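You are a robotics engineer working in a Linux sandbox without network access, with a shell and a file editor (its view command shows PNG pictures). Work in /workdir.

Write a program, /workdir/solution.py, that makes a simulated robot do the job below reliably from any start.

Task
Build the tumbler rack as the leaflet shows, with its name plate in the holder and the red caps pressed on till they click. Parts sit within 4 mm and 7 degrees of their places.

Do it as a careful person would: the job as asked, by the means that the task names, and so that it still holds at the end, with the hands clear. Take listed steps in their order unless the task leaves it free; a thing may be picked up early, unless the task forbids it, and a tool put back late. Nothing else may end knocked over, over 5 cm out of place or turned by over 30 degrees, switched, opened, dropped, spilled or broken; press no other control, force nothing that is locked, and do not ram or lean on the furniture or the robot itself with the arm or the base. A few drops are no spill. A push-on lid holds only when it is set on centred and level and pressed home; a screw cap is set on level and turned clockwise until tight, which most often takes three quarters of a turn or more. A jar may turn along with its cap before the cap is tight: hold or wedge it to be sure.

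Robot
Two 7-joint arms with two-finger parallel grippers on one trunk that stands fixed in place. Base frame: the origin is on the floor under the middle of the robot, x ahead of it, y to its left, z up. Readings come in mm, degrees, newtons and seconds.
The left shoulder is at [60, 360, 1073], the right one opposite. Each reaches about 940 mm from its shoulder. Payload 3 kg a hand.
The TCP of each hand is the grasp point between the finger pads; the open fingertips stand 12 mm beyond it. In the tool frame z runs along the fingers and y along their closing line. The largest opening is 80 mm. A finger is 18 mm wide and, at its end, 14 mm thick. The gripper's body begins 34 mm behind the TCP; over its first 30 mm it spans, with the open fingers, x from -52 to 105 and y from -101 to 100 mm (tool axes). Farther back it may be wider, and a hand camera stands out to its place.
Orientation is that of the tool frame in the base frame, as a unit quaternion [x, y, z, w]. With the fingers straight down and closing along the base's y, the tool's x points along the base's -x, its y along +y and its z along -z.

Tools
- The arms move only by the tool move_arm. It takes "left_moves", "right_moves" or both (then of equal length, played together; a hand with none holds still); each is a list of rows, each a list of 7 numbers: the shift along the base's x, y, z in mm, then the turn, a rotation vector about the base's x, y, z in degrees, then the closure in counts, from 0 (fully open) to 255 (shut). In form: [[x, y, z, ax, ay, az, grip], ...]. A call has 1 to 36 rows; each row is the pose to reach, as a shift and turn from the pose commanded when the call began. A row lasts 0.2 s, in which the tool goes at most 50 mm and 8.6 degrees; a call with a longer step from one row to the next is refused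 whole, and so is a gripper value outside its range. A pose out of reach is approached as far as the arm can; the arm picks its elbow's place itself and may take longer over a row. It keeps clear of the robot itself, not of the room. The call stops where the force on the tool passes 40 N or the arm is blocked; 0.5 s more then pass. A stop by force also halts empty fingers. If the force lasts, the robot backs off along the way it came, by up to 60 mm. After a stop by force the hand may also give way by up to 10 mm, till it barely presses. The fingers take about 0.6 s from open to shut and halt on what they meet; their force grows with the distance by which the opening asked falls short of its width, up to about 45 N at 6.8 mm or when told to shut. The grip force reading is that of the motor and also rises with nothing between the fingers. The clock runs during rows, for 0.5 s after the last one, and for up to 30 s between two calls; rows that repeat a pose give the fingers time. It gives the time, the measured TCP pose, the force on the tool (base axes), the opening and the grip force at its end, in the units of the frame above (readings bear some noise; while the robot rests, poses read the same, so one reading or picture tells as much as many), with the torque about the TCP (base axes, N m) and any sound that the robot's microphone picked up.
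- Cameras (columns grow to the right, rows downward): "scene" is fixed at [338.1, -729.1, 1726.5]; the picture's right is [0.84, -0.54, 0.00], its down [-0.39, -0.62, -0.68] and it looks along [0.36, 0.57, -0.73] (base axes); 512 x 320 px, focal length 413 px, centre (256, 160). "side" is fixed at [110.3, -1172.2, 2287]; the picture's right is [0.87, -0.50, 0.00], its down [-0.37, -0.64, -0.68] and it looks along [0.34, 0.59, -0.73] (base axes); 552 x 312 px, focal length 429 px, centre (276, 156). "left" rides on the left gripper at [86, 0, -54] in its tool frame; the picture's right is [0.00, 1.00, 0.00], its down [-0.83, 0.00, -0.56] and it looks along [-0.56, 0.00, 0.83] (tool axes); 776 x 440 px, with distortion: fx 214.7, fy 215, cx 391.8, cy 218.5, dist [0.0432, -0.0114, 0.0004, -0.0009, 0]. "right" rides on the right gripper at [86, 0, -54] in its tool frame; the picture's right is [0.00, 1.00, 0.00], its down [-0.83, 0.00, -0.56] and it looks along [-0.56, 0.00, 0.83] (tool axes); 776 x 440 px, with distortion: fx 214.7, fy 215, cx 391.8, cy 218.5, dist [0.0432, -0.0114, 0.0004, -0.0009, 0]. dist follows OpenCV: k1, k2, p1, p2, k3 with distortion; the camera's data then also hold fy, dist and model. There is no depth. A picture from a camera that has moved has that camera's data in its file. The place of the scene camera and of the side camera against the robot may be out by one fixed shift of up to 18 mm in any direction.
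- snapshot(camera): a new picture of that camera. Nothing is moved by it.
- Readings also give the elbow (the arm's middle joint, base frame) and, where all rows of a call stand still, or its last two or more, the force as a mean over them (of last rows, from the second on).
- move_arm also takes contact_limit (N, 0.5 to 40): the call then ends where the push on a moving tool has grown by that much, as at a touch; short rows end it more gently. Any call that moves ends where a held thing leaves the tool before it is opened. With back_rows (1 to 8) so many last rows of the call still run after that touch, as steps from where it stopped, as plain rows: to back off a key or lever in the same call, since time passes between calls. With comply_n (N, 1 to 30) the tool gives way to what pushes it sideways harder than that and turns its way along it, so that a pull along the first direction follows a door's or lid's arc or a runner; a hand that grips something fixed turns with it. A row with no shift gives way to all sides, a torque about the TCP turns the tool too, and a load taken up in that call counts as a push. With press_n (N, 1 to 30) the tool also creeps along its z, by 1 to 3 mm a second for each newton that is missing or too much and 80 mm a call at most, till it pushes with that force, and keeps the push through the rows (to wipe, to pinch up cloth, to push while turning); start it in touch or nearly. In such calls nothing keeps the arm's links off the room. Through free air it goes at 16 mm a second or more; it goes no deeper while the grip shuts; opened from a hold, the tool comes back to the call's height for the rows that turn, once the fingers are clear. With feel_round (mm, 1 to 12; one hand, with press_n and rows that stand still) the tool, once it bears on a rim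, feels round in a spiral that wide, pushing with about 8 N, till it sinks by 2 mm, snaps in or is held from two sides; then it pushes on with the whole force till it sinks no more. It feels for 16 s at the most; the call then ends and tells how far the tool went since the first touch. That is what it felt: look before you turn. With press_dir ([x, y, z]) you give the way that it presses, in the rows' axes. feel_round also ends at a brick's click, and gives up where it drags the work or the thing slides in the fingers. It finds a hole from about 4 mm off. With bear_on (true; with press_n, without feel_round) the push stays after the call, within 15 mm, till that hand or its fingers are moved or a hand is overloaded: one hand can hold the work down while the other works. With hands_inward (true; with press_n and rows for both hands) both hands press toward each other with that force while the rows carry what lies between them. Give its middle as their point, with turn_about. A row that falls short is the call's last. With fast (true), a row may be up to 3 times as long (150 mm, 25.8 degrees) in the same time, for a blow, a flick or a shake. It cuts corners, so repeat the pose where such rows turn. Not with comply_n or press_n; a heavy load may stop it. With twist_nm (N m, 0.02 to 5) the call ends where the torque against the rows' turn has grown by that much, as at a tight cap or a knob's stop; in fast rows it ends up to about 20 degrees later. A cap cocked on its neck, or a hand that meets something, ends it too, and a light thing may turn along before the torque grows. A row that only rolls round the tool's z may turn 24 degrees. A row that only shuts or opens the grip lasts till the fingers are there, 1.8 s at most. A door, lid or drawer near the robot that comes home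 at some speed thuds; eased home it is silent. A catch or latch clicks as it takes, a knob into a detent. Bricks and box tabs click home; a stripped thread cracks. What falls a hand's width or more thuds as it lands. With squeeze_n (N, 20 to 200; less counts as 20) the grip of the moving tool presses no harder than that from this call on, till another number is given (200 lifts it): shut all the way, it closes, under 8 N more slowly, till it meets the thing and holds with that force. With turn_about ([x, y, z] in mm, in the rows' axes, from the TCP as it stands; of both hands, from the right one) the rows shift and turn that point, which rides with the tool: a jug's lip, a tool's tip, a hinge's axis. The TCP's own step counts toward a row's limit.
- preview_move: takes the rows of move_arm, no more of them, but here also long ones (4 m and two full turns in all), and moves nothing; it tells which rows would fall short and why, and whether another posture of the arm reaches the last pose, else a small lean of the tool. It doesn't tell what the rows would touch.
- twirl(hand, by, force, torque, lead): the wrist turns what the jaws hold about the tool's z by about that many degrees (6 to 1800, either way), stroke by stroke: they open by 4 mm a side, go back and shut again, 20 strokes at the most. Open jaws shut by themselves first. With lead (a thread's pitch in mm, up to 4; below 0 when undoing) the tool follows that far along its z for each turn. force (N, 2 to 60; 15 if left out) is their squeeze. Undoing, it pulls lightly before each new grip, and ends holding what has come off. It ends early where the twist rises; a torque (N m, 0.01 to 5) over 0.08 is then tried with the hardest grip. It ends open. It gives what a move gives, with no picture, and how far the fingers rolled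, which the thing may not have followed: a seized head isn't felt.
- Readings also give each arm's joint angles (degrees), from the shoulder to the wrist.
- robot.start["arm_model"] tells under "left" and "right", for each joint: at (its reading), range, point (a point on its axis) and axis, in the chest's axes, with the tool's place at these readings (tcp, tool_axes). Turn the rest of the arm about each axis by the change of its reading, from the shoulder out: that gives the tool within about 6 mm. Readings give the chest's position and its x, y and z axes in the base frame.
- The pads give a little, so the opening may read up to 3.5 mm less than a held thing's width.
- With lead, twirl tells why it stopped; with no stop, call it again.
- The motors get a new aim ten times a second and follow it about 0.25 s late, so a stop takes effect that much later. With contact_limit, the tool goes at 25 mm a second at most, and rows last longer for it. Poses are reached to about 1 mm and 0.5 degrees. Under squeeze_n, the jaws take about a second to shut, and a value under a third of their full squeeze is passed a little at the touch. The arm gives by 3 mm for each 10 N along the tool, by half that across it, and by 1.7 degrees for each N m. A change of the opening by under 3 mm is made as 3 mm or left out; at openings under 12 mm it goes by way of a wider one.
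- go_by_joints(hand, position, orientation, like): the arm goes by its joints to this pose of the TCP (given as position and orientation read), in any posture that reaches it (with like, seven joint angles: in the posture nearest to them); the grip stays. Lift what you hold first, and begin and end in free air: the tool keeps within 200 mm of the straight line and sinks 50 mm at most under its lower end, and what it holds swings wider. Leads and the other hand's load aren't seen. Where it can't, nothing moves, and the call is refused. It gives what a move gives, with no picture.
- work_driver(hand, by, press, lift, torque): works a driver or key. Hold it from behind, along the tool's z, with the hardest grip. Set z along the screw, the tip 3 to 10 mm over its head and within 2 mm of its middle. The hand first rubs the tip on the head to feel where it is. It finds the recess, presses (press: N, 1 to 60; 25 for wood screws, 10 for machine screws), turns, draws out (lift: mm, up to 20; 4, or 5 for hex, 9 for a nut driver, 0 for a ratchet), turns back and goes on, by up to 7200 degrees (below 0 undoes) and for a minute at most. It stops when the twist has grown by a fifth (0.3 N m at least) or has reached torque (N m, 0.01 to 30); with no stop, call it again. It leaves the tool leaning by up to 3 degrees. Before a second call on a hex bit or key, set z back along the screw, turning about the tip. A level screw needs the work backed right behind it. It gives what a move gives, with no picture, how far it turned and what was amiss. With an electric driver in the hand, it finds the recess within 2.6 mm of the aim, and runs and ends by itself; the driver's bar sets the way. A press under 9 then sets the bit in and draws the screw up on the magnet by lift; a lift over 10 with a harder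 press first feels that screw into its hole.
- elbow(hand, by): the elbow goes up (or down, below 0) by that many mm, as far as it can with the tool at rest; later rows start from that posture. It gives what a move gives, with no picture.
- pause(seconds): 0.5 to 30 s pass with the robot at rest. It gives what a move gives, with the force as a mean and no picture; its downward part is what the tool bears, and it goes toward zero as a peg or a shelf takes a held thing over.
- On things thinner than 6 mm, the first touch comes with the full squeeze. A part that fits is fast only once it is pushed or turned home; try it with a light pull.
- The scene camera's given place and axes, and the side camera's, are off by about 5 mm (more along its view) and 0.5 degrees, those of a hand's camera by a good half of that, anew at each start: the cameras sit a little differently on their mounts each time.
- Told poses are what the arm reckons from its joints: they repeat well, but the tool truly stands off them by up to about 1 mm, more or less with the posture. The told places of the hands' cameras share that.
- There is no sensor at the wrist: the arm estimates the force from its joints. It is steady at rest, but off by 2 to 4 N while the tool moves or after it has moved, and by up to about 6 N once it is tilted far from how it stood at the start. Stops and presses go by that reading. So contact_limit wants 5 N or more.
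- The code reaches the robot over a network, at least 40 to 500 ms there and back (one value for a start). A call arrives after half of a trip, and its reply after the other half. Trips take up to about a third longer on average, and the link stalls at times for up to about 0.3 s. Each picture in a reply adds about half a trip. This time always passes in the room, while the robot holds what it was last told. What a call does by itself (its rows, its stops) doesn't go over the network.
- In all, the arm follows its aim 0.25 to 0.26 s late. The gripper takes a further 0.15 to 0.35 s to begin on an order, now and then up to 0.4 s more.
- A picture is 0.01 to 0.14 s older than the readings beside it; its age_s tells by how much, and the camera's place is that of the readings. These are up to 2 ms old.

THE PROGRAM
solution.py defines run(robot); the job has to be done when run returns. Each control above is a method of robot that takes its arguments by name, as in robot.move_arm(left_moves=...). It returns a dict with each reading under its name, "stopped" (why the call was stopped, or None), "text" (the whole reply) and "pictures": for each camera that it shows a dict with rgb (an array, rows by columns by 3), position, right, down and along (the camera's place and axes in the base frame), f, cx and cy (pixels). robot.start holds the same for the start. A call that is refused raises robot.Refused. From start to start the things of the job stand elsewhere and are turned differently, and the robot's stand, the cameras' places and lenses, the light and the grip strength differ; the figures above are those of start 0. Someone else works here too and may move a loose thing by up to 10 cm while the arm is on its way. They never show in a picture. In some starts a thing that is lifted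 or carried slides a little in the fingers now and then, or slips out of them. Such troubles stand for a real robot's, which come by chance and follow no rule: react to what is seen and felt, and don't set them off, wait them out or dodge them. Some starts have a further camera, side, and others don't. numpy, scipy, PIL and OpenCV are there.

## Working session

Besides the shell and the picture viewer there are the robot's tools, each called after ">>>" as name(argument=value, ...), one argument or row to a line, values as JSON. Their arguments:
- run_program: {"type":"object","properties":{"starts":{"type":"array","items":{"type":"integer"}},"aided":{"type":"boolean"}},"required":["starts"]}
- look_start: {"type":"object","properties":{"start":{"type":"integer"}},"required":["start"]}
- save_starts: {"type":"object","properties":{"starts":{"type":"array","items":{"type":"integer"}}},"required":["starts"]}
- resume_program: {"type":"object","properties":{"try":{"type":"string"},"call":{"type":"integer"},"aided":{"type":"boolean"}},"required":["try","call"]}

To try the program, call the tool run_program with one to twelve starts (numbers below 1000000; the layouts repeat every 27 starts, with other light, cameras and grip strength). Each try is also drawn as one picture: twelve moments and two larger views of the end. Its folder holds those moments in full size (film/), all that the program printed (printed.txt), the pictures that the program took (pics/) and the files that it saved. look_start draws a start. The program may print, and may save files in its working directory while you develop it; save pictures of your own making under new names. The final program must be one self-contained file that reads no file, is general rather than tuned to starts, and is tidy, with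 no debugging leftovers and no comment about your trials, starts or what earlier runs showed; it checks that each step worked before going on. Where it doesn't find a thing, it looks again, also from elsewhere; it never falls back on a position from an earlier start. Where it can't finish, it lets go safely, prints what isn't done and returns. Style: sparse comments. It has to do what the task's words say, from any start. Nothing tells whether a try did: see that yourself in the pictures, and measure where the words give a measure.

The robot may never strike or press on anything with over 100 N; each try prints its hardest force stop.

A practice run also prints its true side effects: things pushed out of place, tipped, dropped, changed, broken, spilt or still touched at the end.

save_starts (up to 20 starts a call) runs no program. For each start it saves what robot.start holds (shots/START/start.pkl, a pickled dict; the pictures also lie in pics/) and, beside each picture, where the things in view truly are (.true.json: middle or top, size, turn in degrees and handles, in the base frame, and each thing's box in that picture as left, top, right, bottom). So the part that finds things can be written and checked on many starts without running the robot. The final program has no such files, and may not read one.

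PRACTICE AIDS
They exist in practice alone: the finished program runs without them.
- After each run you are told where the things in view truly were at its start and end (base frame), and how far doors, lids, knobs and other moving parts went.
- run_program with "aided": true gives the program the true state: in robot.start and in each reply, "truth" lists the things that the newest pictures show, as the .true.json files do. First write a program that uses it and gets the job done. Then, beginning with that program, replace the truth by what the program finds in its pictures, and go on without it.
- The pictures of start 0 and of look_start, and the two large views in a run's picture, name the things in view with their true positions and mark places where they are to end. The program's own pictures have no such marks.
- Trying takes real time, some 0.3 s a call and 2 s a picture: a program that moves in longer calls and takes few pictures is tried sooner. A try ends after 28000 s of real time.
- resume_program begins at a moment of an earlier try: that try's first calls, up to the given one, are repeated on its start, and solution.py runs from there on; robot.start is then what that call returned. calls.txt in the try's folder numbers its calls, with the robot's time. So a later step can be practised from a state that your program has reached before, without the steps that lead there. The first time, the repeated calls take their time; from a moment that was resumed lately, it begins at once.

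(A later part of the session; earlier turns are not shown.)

```bash
cd /workdir; ls; wc -l src/*; cat mk.sh; cat src/00_head.py src/01_dev.py src/10_geom.py src/20_shapes.py
```

```text
__pycache__
dev
mk.sh
pics
runs
shots
solution.py
src
start0
up.py
v
   26 src/00_head.py
   34 src/01_dev.py
  143 src/10_geom.py
  128 src/20_shapes.py
  155 src/30_view.py
  205 src/40_find.py
  131 src/50_arms.py
  209 src/60_scene.py
  117 src/70_plan.py
  277 src/80_build.py
 1425 total
#!/bin/sh
cd /workdir; cat src/[0-9]*.py $1 > solution.py; python3 -m py_compile solution.py
"""Builds the tumbler rack: name plate, posts, walls, lower and upper dividers, caps.

Lengths are in mm and angles in degrees; poses are 4x4 matrices in the base frame.
"""
import collections
import functools
import heapq
import itertools

import cv2
import numpy as np
from scipy import ndimage
from scipy.optimize import least_squares
from scipy.spatial.transform import Rotation

X, Y, Z = np.eye(3)
TABLE = 740.0
HANDS = ("right", "left")
OTHER = {"left": "right", "right": "left"}
SIDE = {"left": 1, "right": -1}


class Setback(Exception):
    """A step did not work out; it may be tried again after a new look."""


import pickle, time, os  # DEV
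np.set_printoptions(suppress=True, precision=1, linewidth=200)  # DEV
class _Log:  # DEV
    n = 0; t0 = time.time(); file = None; robot = None  # DEV
    def start(s, robot):  # DEV
        s.file = open('log.txt', 'w'); s.calls = 0  # DEV
        class Counted:  # DEV
            def __getattr__(c, name):  # DEV
                a = getattr(robot, name)  # DEV
                if not callable(a) or name == 'Refused': return a  # DEV
                def f(*x, **k):  # DEV
                    s.calls += 1; return a(*x, **k)  # DEV
                return f  # DEV
        return Counted()  # DEV
    def move(s, arms, batch, options):  # DEV
        r = arms.reading  # DEV
        extra = [l for l in r['text'].split('\n') if not l.startswith(('left_', 'right_', 'chest', 'time_s', 'left joints', 'right joints', 'stops so'))]  # DEV
        for h, p in batch.items():  # DEV
            s('      #%d t%.0f' % (s.calls, r['time_s']), h[0], len(p), p[-1][:3, 3], lean_and_heading(h, p[-1])[[0, 1, 3]].round(), 'err', step_between(p[-1], arms.tool(h)), 'F', arms.force(h), 'gap', arms.gap(h), 'q', np.round(r[h + '_joint angles']).astype(int), options or '', ' | '.join(e[:200] for e in extra))  # DEV
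    def state(s, scene):  # DEV
        d = {k: v for k, v in scene.__dict__.items() if k not in ('arms', 'seats', 'loose')}  # DEV
        return dict(d, loose=[(p.shape.name, p.pose) for p in scene.loose], filled=[q.filled for q in scene.seats])  # DEV
    def restore(s, scene, d):  # DEV
        d = dict(d); names = {q.shape.name: q.shape for q in scene.seats}  # DEV
        for q, f in zip(scene.seats, d.pop('filled')): q.filled = f  # DEV
        scene.loose = [Part(names[n], p) for n, p in d.pop('loose')]; scene.__dict__.update(d)  # DEV
    def view(s, view, scene):  # DEV
        s('      view #%d' % s.calls, view.hand)  # DEV
        pickle.dump(dict(hand=view.hand, tool=view.tool, camera=view.camera, screens=view.screens, gap=scene.arms.gap(view.hand), picture={k: v for k, v in view.picture.items() if k != 'rgb'}, state=s.state(scene)), open('v%03d.pkl' % s.calls, 'wb'))  # DEV
    def mark(s, scene):  # DEV
        pickle.dump(s.state(scene), open('m%03d.pkl' % s.calls, 'wb')); s('MARK', s.calls, '%.0f s real' % (time.time() - s.t0))  # DEV
    def __call__(s, *a):  # DEV
        print(*['%.2f' % x if isinstance(x, (float, np.floating)) else ('%s yaw %.1f tilt %.1f' % (x[:3, 3], yaw_of(x), tilt_of(x)) if getattr(x, 'shape', 0) == (4, 4) else x) for x in a], flush=True, file=s.file)  # DEV
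LOG = _Log()  # DEV
# ---------------------------------------------------------------- geometry

def norm(v):
    return np.linalg.norm(v, axis=-1)


def unit(v):
    v = np.asarray(v, float)
    return v / np.maximum(norm(v), 1e-9)[..., None]


def shift(x=0.0, y=0.0, z=0.0):
    pose = np.eye(4)
    pose[:3, 3] = x, y, z
    return pose


def turn(vector):
    pose = np.eye(4)
    pose[:3, :3] = cv2.Rodrigues(np.radians(np.asarray(vector, float)))[0]
    return pose


def upright(x, y, z, yaw=0.0):
    return shift(x, y, z) @ turn(Z * yaw)


def inv(pose):
    back = np.eye(4)
    back[:3, :3] = pose[:3, :3].T
    back[:3, 3] = -pose[:3, :3].T @ pose[:3, 3]
    return back


def apply(pose, points):
    return np.asarray(points, float) @ pose[:3, :3].T + pose[:3, 3]


def moved(pose, step):
    """The pose shifted by step[:3] and turned about its own origin by step[3:]."""
    new = pose.copy()
    new[:3, 3] += step[:3]
    if len(step) > 3:
        new[:3, :3] = turn(step[3:6])[:3, :3] @ pose[:3, :3]
    return new


def step_between(a, b):
    spin = Rotation.from_matrix(b[:3, :3] @ a[:3, :3].T).as_rotvec(degrees=True)
    return np.r_[b[:3, 3] - a[:3, 3], spin]


def yaw_of(pose):
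    return np.degrees(np.arctan2(pose[1, 0], pose[0, 0]))


def tilt_of(pose):
    return np.degrees(np.arccos(np.clip(pose[2, 2], -1, 1)))


def wrap(angle, period=360.0):
    return (angle + period / 2) % period - period / 2


def tool_at(point, heading=0.0, pitch=0.0):
    """A tool pose with the camera facing along heading and the fingers pitched that way."""
    return upright(*point, heading) @ turn(Y * (180 - pitch))


def box(x0, x1, y0, y1, z0, z1):
    """A box as rows: middle, its three axes, half sizes."""
    low, high = np.array([x0, y0, z0], float), np.array([x1, y1, z1], float)
    return np.vstack([(low + high) / 2, np.eye(3), np.abs(high - low) / 2])[None]


NO_BOXES = np.zeros((0, 5, 3))
CORNERS = np.array(list(itertools.product((-1, 1), repeat=3)), float)


def join(groups):
    return np.concatenate([NO_BOXES, *groups])


def placed(pose, boxes):
    new = boxes.copy()
    new[:, :4] = boxes[:, :4] @ pose[:3, :3].T
    new[:, 0] += pose[:3, 3]
    return new


def grown(boxes, by):
    new = boxes.copy()
    new[:, 4] += by
    return new


def corners(boxes):
    return (boxes[:, None, 0] + (CORNERS * boxes[:, None, 4]) @ boxes[:, 1:4]).reshape(-1, 3)


def clearance(a, b, enough=40.0):
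    """A lower bound on the distance between two sets of boxes, by separating axes."""
    span_a = np.einsum("nij,ni->nj", np.abs(a[:, 1:4]), a[:, 4])
    span_b = np.einsum("nij,ni->nj", np.abs(b[:, 1:4]), b[:, 4])
    apart = (np.abs(a[:, None, 0] - b[None, :, 0]) - span_a[:, None] - span_b[None]).max(-1)
    i, j = np.nonzero(apart < enough)
    if not len(i):
        return enough
    a, b = a[i], b[j]
    between = b[:, 0] - a[:, 0]
    crossed = np.cross(a[:, 1:4, None], b[:, None, 1:4]).reshape(-1, 9, 3)
    axes = unit(np.concatenate([a[:, 1:4], b[:, 1:4], crossed + 1e-6, between[:, None] + 1e-6], 1))
    gap = np.abs(np.einsum("nkj,nj->nk", axes, between))
    for one in (a, b):
        gap -= np.einsum("nki,ni->nk", np.abs(axes @ one[:, 1:4].transpose(0, 2, 1)), one[:, 4])
    return min(enough, np.maximum(gap.max(1), apart[i, j]).min())


def hidden(points, eye, boxes):
    """Which points have a box between them and the eye."""
    rays = (points - eye).astype(np.float32)
    length = norm(rays)
    covered = np.zeros(len(points), bool)
    for middle, *axes, half in boxes:
        to_box, radius = middle - eye, norm(half)
        along = rays @ to_box / length
        near = np.nonzero((to_box @ to_box - along ** 2 < radius ** 2) & (along - radius < length) & ~covered)[0]
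        if len(near):
            axes = np.array(axes)
            start, way = -axes @ to_box, rays[near] @ axes.T + 1e-9
            t0, t1 = (-half - start) / way, (half - start) / way
            enter, leave = np.minimum(t0, t1).max(1), np.maximum(t0, t1).min(1)
            covered[near] = (enter < leave) & (enter < 1) & (enter > 0)
    return covered


def inside(points, boxes):
    within = np.zeros(len(points), bool)
    for middle, *axes, half in boxes:
        within |= (np.abs((points - middle) @ np.array(axes).T) < half).all(1)
    return within


# ---------------------------------------------------------------- the parts
# Each part has its origin in the middle of its underside. An edge sample is a row of
# point, tangent, the normals of its two faces, and 1 where the first face is the brighter.

POST_PITCH, NOTCH, GRID = 118.0, 118.0 / 3, 216 / 11
FLOOR_TOP, TENON, POST_TOP, PEG_TOP = 24.0, 18.0, 98.0, 107.0
MAT_TOP = 8.0


def edge(a, b, first, second, spacing, brighter=0):
    a, b = np.array(a, float), np.array(b, float)
    count = max(1, int(norm(b - a) / spacing))
    points = a + (b - a) * ((np.arange(count) + 1) / (count + 1))[:, None]
    return np.hstack([points, np.tile(np.r_[unit(b - a), unit(first), unit(second), brighter], (count, 1))])


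def rim(outline, z, facing, spacing, brighter=0):
    """The edges round a level face; the outline has the face on its left."""
    rows = []
    for a, b in zip(outline, np.roll(outline, -1, 0)):
        outward = np.cross([b[0] - a[0], b[1] - a[1], 0], Z)
        rows.append(edge([*a, z], [*b, z], Z * facing, outward, spacing, brighter))
    return np.vstack(rows)


def ribs(outline, z0, z1, spacing):
    rows = []
    for a, b, c in zip(np.roll(outline, 1, 0), np.array(outline), np.roll(outline, -1, 0)):
        before, after = np.cross([*(b - a), 0], Z), np.cross([*(c - b), 0], Z)
        if np.cross(before, after)[2] > 0:
            rows.append(edge([*b, z0], [*b, z1], before, after, spacing))
    return np.vstack(rows)


def prism(outline, z0, z1, spacing):
    return np.vstack([rim(outline, z0, -1, spacing), rim(outline, z1, 1, spacing), ribs(outline, z0, z1, spacing)])


def rectangle(x0, x1, y0, y1):
    return [(x0, y0), (x1, y0), (x1, y1), (x0, y1)]


def square(half, x=0.0, y=0.0):
    return rectangle(x - half, x + half, y - half, y + half)


def circle(radius, count):
    angles = np.arange(count) * 2 * np.pi / count
    return np.c_[np.cos(angles), np.sin(angles)] * radius / np.cos(np.pi / count)


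def fourfold(points):
    return [(x * c - y * s, x * s + y * c) for c, s in ((1, 0), (0, 1), (-1, 0), (0, -1)) for x, y in points]


def placed_edges(pose, edges):
    new = edges.copy()
    new[:, :12] = (edges[:, :12].reshape(-1, 3) @ pose[:3, :3].T).reshape(-1, 12)
    new[:, :3] += pose[:3, 3]
    return new


class Shape:
    def __init__(self, name, colour, edges, boxes, period=360):
        self.name, self.colour, self.period = name, colour, period
        self.edges, self.boxes = np.vstack(edges), join(boxes)
        self.low, self.high = corners(self.boxes).min(0), corners(self.boxes).max(0)
        self.middle = (self.low + self.high) / 2
        some = self.edges[np.linspace(0, len(self.edges) - 1, 48).astype(int)]
        self.skin = some[:, :3] - some[:, 6:9] - some[:, 9:12]

    def stances(self):
        """Its ways to rest, with its middle over the origin."""
        ways = [turn(X * angle) @ shift(*-self.middle) for angle in (0, 90)]
        return [shift(z=-apply(way, corners(self.boxes))[:, 2].min()) @ way for way in ways]


def floor_shape():
    bars = np.arange(-6, 7) * GRID
    gaps = [(max(a + 3, -108), min(b - 3, 108)) for a, b in zip(bars, bars[1:])]
    holes = [rectangle(*u, *v) for u in gaps for v in gaps if min(abs(sum(u)), abs(sum(v))) < 200]
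    holes += [square(8.9, *at) for at in square(POST_PITCH)]
    edges = [rim(hole[::-1], FLOOR_TOP, 1, 8, 1) for hole in holes] + [rim(square(135), FLOOR_TOP, 1, 14)]
    return Shape("rack floor", "tan", edges, [box(-135, 135, -135, 135, 0, FLOOR_TOP), HOLDER.boxes])


def post_shape():
    def section(groove):
        return fourfold([(14, -14), (14, -groove), (8, -groove), (8, groove), (14, groove)])
    edges = [rim(section(5.9), POST_TOP, 1, 2.5), rim(section(3.9), TENON, -1, 3), rim(circle(4, 12), PEG_TOP, 1, 9),
             ribs(section(3.9), TENON, POST_TOP - 3, 5), ribs(square(8), 3, TENON, 4)]
    boxes = [box(-14, 14, -14, 14, TENON, POST_TOP), box(-8, 8, -8, 8, 0, TENON), box(-5, 5, -5, 5, POST_TOP, PEG_TOP)]
    return Shape("corner post", "tan", edges, boxes, 90)


def panel_shape(name, colour, half_outline, thickness, window_top, boxes):
    outline = half_outline + [(-x, z) for x, z in half_outline[::-1]]
    half = thickness / 2
    edges = [rim(outline, side * half, side, 5) for side in (-1, 1)] + [ribs(outline, -half, half, 1.6)]
    for x in np.add.outer([-75.3, 0, 75.3], [-21, -7, 7, 21]).ravel():
        edges += [rim(rectangle(x - 3, x + 3, 12, window_top)[::-1], side * half, side, 20) for side in (-1, 1)]
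    return Shape(name, colour, [placed_edges(turn(X * 90), np.vstack(edges))], boxes, 180)


def notch(mouth, bottom):
    lead = mouth + 3.5 * np.sign(bottom - mouth)
    side = [(5.2, mouth), (3.2, lead), (3.2, bottom)]
    return [(NOTCH + x, z) for x, z in side] + [(NOTCH - x, z) for x, z in side[::-1]]


DIVIDER_END = [(112, 0), (114, 3.5), (114, 59), (124, 59), (126, 62), (126, 78)]
DIVIDER_BOXES = [box(-114, 114, -2.5, 2.5, 0, 59), box(-126, 126, -2.5, 2.5, 59, 78)]
HOLDER = Shape("holder", "tan", [rim(rectangle(-146, -138, -31, 31)[::-1], FLOOR_TOP, 1, 3, 1)],
               [box(-149, -135, -34, 34, 0, FLOOR_TOP)])
FLOOR = floor_shape()
POST = post_shape()
WALL = panel_shape("rack wall", "green", [(107, 0), (109, 3.5), (109, 79)] + notch(79, 57), 6, 63,
                   [box(-109, 109, -3, 3, 0, 79)])
LOWER = panel_shape("lower divider", "yellow", DIVIDER_END + notch(78, 38), 5, 62, DIVIDER_BOXES)
UPPER = panel_shape("upper divider", "blue", notch(0, 40)[::-1] + DIVIDER_END, 5, 62, DIVIDER_BOXES)
PLATE = Shape("name plate", "white", [prism(rectangle(-30, 30, -2.5, 2.5), 0, 50, 2.4)],
              [box(-30, 30, -2.5, 2.5, 0, 50)], 180)
CAP = Shape("post cap", "red", [rim(circle(17, 40), 0, -1, 9), rim(circle(17, 40), 12, 1, 9)],
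            [placed(turn(Z * a), box(-16.6, 16.6, -6.9, 6.9, 0, 14)) for a in (0, 45, 90, 135)], 0)
MAT = Shape("mat", None, [prism(rectangle(-149, 149, -129, 129), 0, MAT_TOP, 6)], [box(-149, 149, -129, 129, 0, MAT_TOP)])
PANELS = (WALL, LOWER, UPPER)
```

```bash
cd /workdir; cat src/30_view.py src/40_find.py
```

```text
# ---------------------------------------------------------------- pictures

COLOURS = {"tan": (40, 22, 0.13, 0.62), "red": (2, 13, 0.3, 1), "green": (135, 35, 0.25, 1),
           "yellow": (47, 14, 0.5, 1), "blue": (220, 25, 0.3, 1)}  # hue, its spread, least and most saturation
MOUNT = shift(86, 0, -54) @ turn(Y * -34.16) @ turn(Z * 90)


def finger_boxes(gap):
    half = gap / 2
    return join(box(-w, w, s * half, s * (half + thick), z0, z1) for s in (-1, 1)
                for w, thick, z0, z1 in ((9, 12, 0, 12.3), (9, 14, -8, 0), (10, 17, -13, -8), (10.5, 26.5, -36, -13)))


@functools.cache
def hand_boxes(gap):
    return join([finger_boxes(gap), box(-18, 18, -102, 102, -52, -34), box(-26, 26, -104, 104, -126, -52),
                 box(-53, -26, -20, 20, -88, -46.5), box(26, 80, -10, 10, -98, -66),
                 placed(MOUNT, box(-22, 22, -13, 13, -25, -2)), box(-46, 46, -46, 46, -260, -100)])


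class View:
    def __init__(self, picture, camera, screens=NO_BOXES):
        self.picture, self.camera, self.screens = picture, camera, screens
        self.rgb = cv2.GaussianBlur(np.asarray(picture["rgb"], np.float32), (0, 0), 0.6)

    def hsv(self):
        high, low = self.rgb.max(-1), self.rgb.min(-1)
        grey = self.rgb[(high < 235) & (high > 70) & (high - low < 0.2 * high)]
        cast = np.median(grey / grey.mean(-1, keepdims=True), 0) if len(grey) else 1
        return cv2.cvtColor(np.float32(self.rgb / cast / 255), cv2.COLOR_RGB2HSV).transpose(2, 0, 1)

    def mask(self, colour):
        hue, saturation, value = self.hsv
        middle, spread, least, most = COLOURS[colour]
        return (abs(wrap(hue - middle)) < spread) & (saturation > least) & (saturation <= most) & (value > 0.06)

    def outline(self, boxes):
        """The pixels that the boxes cover."""
        covered = np.zeros(self.rgb.shape[:2], np.uint8)
        for points in corners(boxes).reshape(-1, 8, 3):
            points = np.linspace(points[:, None], points[None], 7).reshape(-1, 3)
            local = (points - self.eye) @ self.camera[:3, :3]
            ahead = points[local[:, 2] > 0.4 * norm(local)]
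            if len(ahead):
                cv2.fillConvexPoly(covered, cv2.convexHull(np.int32(self.project(ahead)[0].round())), 1)
        return covered > 0

    @property
    def eye(self):
        return self.camera[:3, 3]

    def project(self, points):
        """Pixels of the points, and which of them lie in the picture."""
        local = (points - self.eye) @ self.camera[:3, :3]
        depth = np.maximum(local[..., 2], 1e-3)
        x, y = np.clip(local[..., 0] / depth, -3, 3), np.clip(local[..., 1] / depth, -3, 3)
        k1, k2, p1, p2, k3 = self.picture.get("dist", np.zeros(5))
        r2 = x * x + y * y
        bulge = 1 + r2 * (k1 + r2 * (k2 + r2 * k3))
        u = self.picture["f"] * (x * bulge + 2 * p1 * x * y + p2 * (r2 + 2 * x * x))
        v = self.picture.get("fy", self.picture["f"]) * (y * bulge + p1 * (r2 + 2 * y * y) + 2 * p2 * x * y)
        u, v = u + self.picture["cx"] - 0.5, v + self.picture["cy"] - 0.5
        rows, columns = self.rgb.shape[:2]
        return np.stack([u, v], -1), (depth > 10) & (r2 < 3.6) & (u > 4) & (u < columns - 5) & (v > 4) & (v < rows - 5)

    def sees(self, points, screens=NO_BOXES):
        pixels, clear = self.project(points)
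        clear[clear] = ~hidden(points[clear], self.eye, join([self.screens, screens]))
        return pixels, clear


def sample(image, pixels):
    flat = pixels.reshape(-1, 2).astype(np.float32)
    padded = np.resize(flat, (-(-max(len(flat), 1) // 512), 512, 2))
    values = cv2.remap(image, padded, None, cv2.INTER_LINEAR, borderMode=cv2.BORDER_REPLICATE)
    return values.reshape(-1, *image.shape[2:])[:len(flat)].reshape(*pixels.shape[:-1], *image.shape[2:])


def visible_edges(view, shape, pose, screens):
    edges = placed_edges(pose, shape.edges)
    sight = unit(view.eye - edges[:, :3])
    first, second = (sight * edges[:, 6:9]).sum(1), (sight * edges[:, 9:12]).sum(1)
    index = np.nonzero((np.maximum(first, second) > 0.05) & view.project(edges[:, :3])[1]
                       & (np.abs((sight * edges[:, 3:6]).sum(1)) < 0.97))[0]
    lifted = edges[index, :3] + 0.5 * (edges[index, 6:9] + edges[index, 9:12])
    return index[~hidden(lifted, view.eye, join([view.screens, screens, placed(pose, shape.boxes)]))]


class Trace:
    """The picture's edges that lie near the edges of a shape."""

    def __init__(self, view, shape, pose, index, reach):
        edges = placed_edges(pose, shape.edges[index])
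        self.view, self.index, self.points = view, index, shape.edges[index, :3]
        self.pixels = view.project(edges[:, :3])[0]
        along = unit(view.project(edges[:, :3] + 0.2 * edges[:, 3:6])[0] - self.pixels)
        self.normals = np.c_[-along[:, 1], along[:, 0]]
        inward = view.project(edges[:, :3] - 0.2 * edges[:, 9:12])[0] - self.pixels
        self.normals *= np.where((inward * self.normals).sum(1) < 0, -1, 1)[:, None]
        offsets = np.arange(-2 * reach - 2, 2 * reach + 3) / 2
        profile = sample(view.rgb, self.pixels[:, None] + offsets[:, None] * self.normals[:, None])
        change = profile[:, 2:] - profile[:, :-2]
        slope = np.where(edges[:, 12:] != 0, edges[:, 12:] * change.mean(-1), norm(change) / 3 ** 0.5)
        before, here, after = slope[:, :-2], slope[:, 1:-1], slope[:, 2:]
        peak = (here > before) & (here >= after) & (here > 3) & (here > 0.25 * here.max(1, keepdims=True, initial=0))
        self.found = np.where(peak, offsets[2:-2] + 0.25 * (after - before) / np.maximum(2 * here - before - after, 1e-6), 1e3)
        self.strength = np.clip(here / 10, 0, 1)

    def misses(self, pose):
        """Per sample: how far the nearest edge lies from it in pixels, and how plain that edge is."""
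        now = ((self.view.project(apply(pose, self.points))[0] - self.pixels) * self.normals).sum(1)
        best = np.abs(self.found - now[:, None]).argmin(1)
        rows = np.arange(len(best))
        return self.found[rows, best] - now, self.strength[rows, best]

    def slopes(self, pose, pivot):
        points = apply(pose, self.points)
        pixels = self.view.project(points[:, None] + np.vstack([np.zeros(3), 0.1 * np.eye(3)]))[0]
        by_shift = ((pixels[:, 1:] - pixels[:, :1]) * self.normals[:, None]).sum(-1) / 0.1
        return np.hstack([by_shift, np.radians(np.cross(points - pivot, by_shift))])


class Fit:
    """Fits a shape's edges to pictures; slack is the doubt on the guess along and about the frame's axes."""

    def __init__(self, shape, guess, views, slack, screens=NO_BOXES, reaches=(5, 3, 2), frame=None, play=0.3):
        frame = shift(*guess[:3, 3]) if frame is None else frame
        axes = np.kron(np.eye(2), frame[:3, :3])
        prior = np.diag(1 / np.r_[slack, np.full(3 * len(views), play)] ** 2)
        state, pose, normal = np.zeros(len(prior)), guess, prior
        for reach in reaches:
            traces = [Trace(v, shape, pose, visible_edges(v, shape, pose, screens), reach) for v in views]
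            for width in (0.7 * reach, 0.5 * reach, 0.35 * reach, 0.25 * reach):
                normal, pull = prior.copy(), -prior @ state
                for k, trace in enumerate(traces):
                    own = np.r_[0:6, 6 + 3 * k:9 + 3 * k]
                    seen = moved(pose, state[own[6:]])
                    miss, strength = trace.misses(seen)
                    slopes = trace.slopes(seen, frame[:3, 3] + axes[:3, :3] @ state[:3])
                    slopes = np.hstack([slopes @ axes, slopes[:, :3]])
                    weight = strength / (1 + (miss / width) ** 2) ** 2 / max(width, 1.0) ** 2
                    normal[np.ix_(own, own)] += slopes.T @ (slopes * weight[:, None])
                    pull[own] += slopes.T @ (weight * miss)
                state += np.linalg.solve(normal, pull)
                pose = moved(frame, axes @ state[:6]) @ inv(frame) @ guess
        self.pose, self.traces, self.state = pose, traces, state
        self.doubt = np.sqrt(np.diag(np.linalg.inv(normal))[:6])
        hits = [trace.misses(moved(pose, state[6 + 3 * k:9 + 3 * k])) for k, trace in enumerate(traces)]
        hits = [np.minimum(1, 2 * strength) * np.exp(-(miss / 0.9) ** 2) for miss, strength in hits]
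        self.scores = [h.sum() / max(len(h), 12) for h in hits]
        self.count = sum(len(h) for h in hits)
        self.score = sum(h.sum() for h in hits) / max(self.count, 20)


# ---------------------------------------------------------------- finding things

def lattice(low, high, step):
    return np.stack(np.meshgrid(*[np.arange(a, b + 0.01, step) for a, b in zip(low, high)], indexing="ij"), -1)


def best_fit(fits):
    return max(fits, key=lambda fit: fit.score)


def polished(shape, fit_from, guesses, ways=range(6)):
    """The best fit from the guesses, jolted along and about the shape's axes while that betters it."""
    half = shape.high - shape.middle
    jolts = np.diag(np.r_[5, 5, 5, np.degrees(5 / np.maximum(np.roll(half, 1), np.roll(half, 2)))])[list(ways)]
    best = best_fit(map(fit_from, guesses))
    for _ in range(5):
        middle = best.pose @ shift(*shape.middle)
        new = best_fit(fit_from(middle @ moved(np.eye(4), jolt) @ shift(*-shape.middle)) for jolt in [*jolts, *-jolts])
        if new.score < best.score + 0.005:
            break
        best = new
    return best


def match_pattern(views, measure, height, pattern, radius, yaws, across):
    """Poses on the table, best first, at which pattern(x, y) matches a measure of the pictures at a height."""
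    points = lattice((440, across[0], TABLE + height), (1020, across[1], TABLE + height), 2.0)[:, :, 0]
    image = 0
    for view in views:
        pixels, clear = view.sees(points)
        image = image + measure(view, pixels) * clear
    local = lattice((-radius, -radius, 0), (radius, radius, 0), 2.0)[:, :, 0]
    found = []
    for yaw in yaws:
        x, y, _ = apply(turn(Z * -yaw), local).transpose(2, 0, 1)
        match = cv2.filter2D(np.float32(image), -1, np.float32(pattern(x, y)), borderType=cv2.BORDER_CONSTANT)
        peaks = np.argwhere(match == ndimage.maximum_filter(match, 7))
        for at in map(tuple, peaks[np.argsort(-match[tuple(peaks.T)])[:6]]):
            found.append((match[at], upright(*points[at][:2], TABLE, yaw)))
    return [pose for _, pose in sorted(found, key=lambda f: -f[0])]


def contrast(view, pixels):
    light = np.log(sample(view.rgb, pixels).mean(-1) + 15)
    return np.clip(light - cv2.GaussianBlur(light, (0, 0), 5), -0.25, 0.25)


def whiteness(view, pixels):
    """From -1 for dark grey to 1 for the table's white; 0 for colours."""
    saturation, value = (sample(channel, pixels) for channel in view.hsv[1:])
    return np.clip(6 * (value / np.percentile(view.hsv[2], 92) - 0.72), -1, 1) * (saturation < 0.17)


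def find_floor(view, shape=FLOOR, yaw=0.0):
    """Seeks the floor's grid all over one picture; its turn is found within 45 degrees of yaw."""
    def bars(x, y):
        waves = np.maximum(np.cos(x * 2 * np.pi / GRID), np.cos(y * 2 * np.pi / GRID))
        return (waves - 0.4) * (np.maximum(abs(x), abs(y)) < 108)

    def best_of(guesses):
        return best_fit(Fit(shape, guess, [view], (5, 5, 4, 0.5, 0.5, 2), reaches=(3, 2, 2)) for guess in guesses)

    best = best_of(match_pattern([view], contrast, FLOOR_TOP, bars, 156, yaw + np.arange(-45, 45, 1.5), (-340, 340))[:6])
    for _ in range(3):
        best = best_of([best.pose @ shift(i * GRID, j * GRID) for i in (0, -1, 1) for j in (0, -1, 1)])
    return best


def find_mat(views, across, screens):
    def dark_patch(x, y):
        out = np.maximum(abs(x) - MAT.high[0], abs(y) - MAT.high[1])
        return np.sign(out) * (abs(out) < 14)

    guess = match_pattern(views, whiteness, MAT_TOP, dark_patch, 220, np.arange(-16, 17), across)[0]
    return polished(MAT, lambda pose: Fit(MAT, pose, views, (4, 4, 0.1, 0.01, 0.01, 2), screens, (4, 2)),
                    [guess @ shift(y=y) for y in (-12, -6, 0, 6, 12)], (0, 1, 5))


def find_table_corner(views, across):
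    """The table's front right corner."""
    def corner(x, y):
        within = np.minimum(x, y)
        return np.sign(within) * (abs(within) < 20)

    return match_pattern(views, whiteness, 0, corner, 250, [0], across)[0][:2, 3]


def evidence(view, colour, same, others):
    """Per pixel: whether it speaks for or against a further thing of that colour."""
    mask = view.mask(colour)
    unknown = view.outline(others) | (view.rgb.min(-1) > 250) & ndimage.binary_closing(mask, iterations=5)
    image = np.where(view.outline(join([same, view.screens])), 0, np.where(mask, 1, np.where(unknown, 0, -1.5)))
    return cv2.GaussianBlur(np.float32(image), (0, 0), 1.2)


def likely_poses(shape, views, images, low, high, count):
    """Poses, resting or leaning, in which the shape lies within its colour in all the pictures."""
    def votes(points):
        seen = [(view.project(points), image) for view, image in zip(views, images)]
        return sum(sample(image, pixels) * within for (pixels, within), image in seen)

    def rate(poses):
        return votes(shape.skin @ poses[:, :3, :3].transpose(0, 2, 1) + poses[:, None, :3, 3]).mean(1)

    random = np.random.default_rng(0)
    found = []
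    for stance in shape.stances():
        feet = lattice(low, high, 4.0).reshape(-1, 3)
        feet = feet[np.argsort(-votes(feet + apply(stance, shape.middle)))[:1500]]
        poses = np.tile(stance, (8000, 1, 1))
        poses[:, :3] = Rotation.from_rotvec(random.uniform(0, 7, (8000, 1)) * Z).as_matrix() @ poses[:, :3]
        poses[:, :3, 3] += random.choice(feet, 8000)
        poses = poses[np.argsort(-rate(poses))]
        for _ in range(count):
            if not len(poses):
                break
            best = poses[0] @ shift(*shape.middle)
            poses = poses[norm((poses @ np.r_[shape.middle, 1])[:, :3] - best[:3, 3]) > 28]
            for size in np.geomspace(4, 0.7, 12):
                tries = np.tile(best, (120, 1, 1))
                spins = Rotation.from_rotvec(random.normal(0, size / norm(shape.high - shape.middle), (119, 3)))
                tries[1:, :3, :3] = spins.as_matrix() @ best[:3, :3]
                tries[1:, :3, 3] += random.normal(0, size, (119, 3))
                rates = rate(tries @ shift(*-shape.middle)) - 0.5 * norm(tries[:, 2, :3] - stance[2, :3])
                best = tries[rates.argmax()]
            found.append((rates.max(), best @ shift(*-shape.middle)))
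    return sorted(found, key=lambda f: -f[0])


def rested(shape, pose, level):
    """The nearest pose in which the shape rests flat on what is under it."""
    axes = np.vstack([pose[:3, :3].T, -pose[:3, :3].T])
    up = axes[axes[:, 2].argmax()]
    flat = moved(pose @ shift(*shape.middle), np.r_[0, 0, 0, unit(np.cross(up, Z)) * np.degrees(np.arccos(min(up[2], 1)))])
    height = level(flat[:3, 3])
    flat = flat @ shift(*-shape.middle)
    return shift(z=height - apply(flat, corners(shape.boxes))[:, 2].min()) @ flat


def variants(shape, pose, level):
    """Poses that the colour alone does not tell from this one."""
    if shape is CAP:
        return [shift(*apply(pose, CAP.middle)) @ turn([*lean, 0]) @ shift(*-CAP.middle) for lean in [(0, 0), *circle(20, 6)]]
    return [p @ turn(Z * yaw) for p in (pose, rested(shape, pose, level)) for yaw in (range(0, 80, 22) if shape is POST else [0])]


def fit_loose(shape, guesses, views, screens, level):
    """Fits a loose part, as resting flat unless a leaning pose suits the pictures clearly better."""
    def fit_from(pose, slack=(3, 3, 3, 8, 8, 8)):
        return Fit(shape, pose, views, slack, screens, (4, 2), shift(*apply(pose, shape.middle)))

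    flat = polished(shape, lambda pose: fit_from(rested(shape, pose, level), (4, 4, 1, 0.5, 0.5, 8)), guesses)
    leaning = polished(shape, fit_from, [*guesses, flat.pose]) if flat.score < 0.8 else flat
    return leaning if leaning.score > flat.score + 0.1 else flat


def clamped(shape, held, gap):
    """The nearest pose in the tool's frame that pads at this gap allow."""
    pinch = apply(inv(held), (0, 0, 0))
    across = held[1, :3].copy()
    across[2] = 0
    widths = (shape.high - shape.low)[:2]
    flat = np.argmax(abs(across))
    if shape is not CAP and abs(gap - widths[flat]) < 1.5:
        across[1 - flat] = 0
    across = unit(across)
    spin = Rotation.align_vectors([Y], [held[:3, :3] @ across])[0].as_rotvec(degrees=True)
    return shift(y=pinch @ across) @ turn(spin) @ held


def fit_held(shape, held, tool, gap, views, screens):
    """Fits a part in the fingers, where it may have slid or swung."""
    def fit_from(pose):
        return Fit(shape, tool @ clamped(shape, inv(tool) @ pose, gap), views, (4, 0.7, 4, twist, 6, twist), screens, frame=tool)

    twist = 4 if shape is POST and gap > 29.5 else 0.8
    return polished(shape, fit_from, [tool @ turn(Y * swing) @ held for swing in (0, -12, 12)])


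def coloured(shape, pose, views, screens):
    """The share of the shape's visible skin that shows its colour."""
    if shape.colour not in COLOURS:
        return 1.0
    seen = [(view, *view.sees(apply(pose, shape.skin), screens)) for view in views]
    shown = np.concatenate([sample(np.float32(view.mask(shape.colour)), pixels)[clear] for view, pixels, clear in seen])
    return shown.sum() / max(len(shown), 1)


def calibrate(sightings):
    """The cameras' mounts, the floor's pose and the misfit, from (hand, tool pose, floor as its camera saw it)."""
    def unpack(x):
        return {hand: moved(MOUNT, x[6 * k:6 * k + 6]) for k, hand in enumerate(HANDS)}, upright(*x[12:])

    def misses(x):
        mounts, floor = unpack(x)
        steps = [step_between(floor, tool @ mounts[hand] @ seen) / [0.8, 0.8, 0.8, 0.15, 0.15, 0.15]
                 for hand, tool, seen in sightings]
        return np.r_[np.ravel(steps), x[:12] / np.tile([3, 3, 3, 0.4, 0.4, 0.4], 2), (x[14] - TABLE) / 0.5]

    first = sightings[0][1] @ MOUNT @ sightings[0][2]
    result = least_squares(misses, np.r_[np.zeros(12), first[:3, 3], yaw_of(first)], loss="soft_l1", f_scale=2)
    LOG('calib', result.x, abs(result.fun[:6 * len(sightings)]).max())  # DEV
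    return *unpack(result.x), abs(result.fun[:6 * len(sightings)]).max()
```

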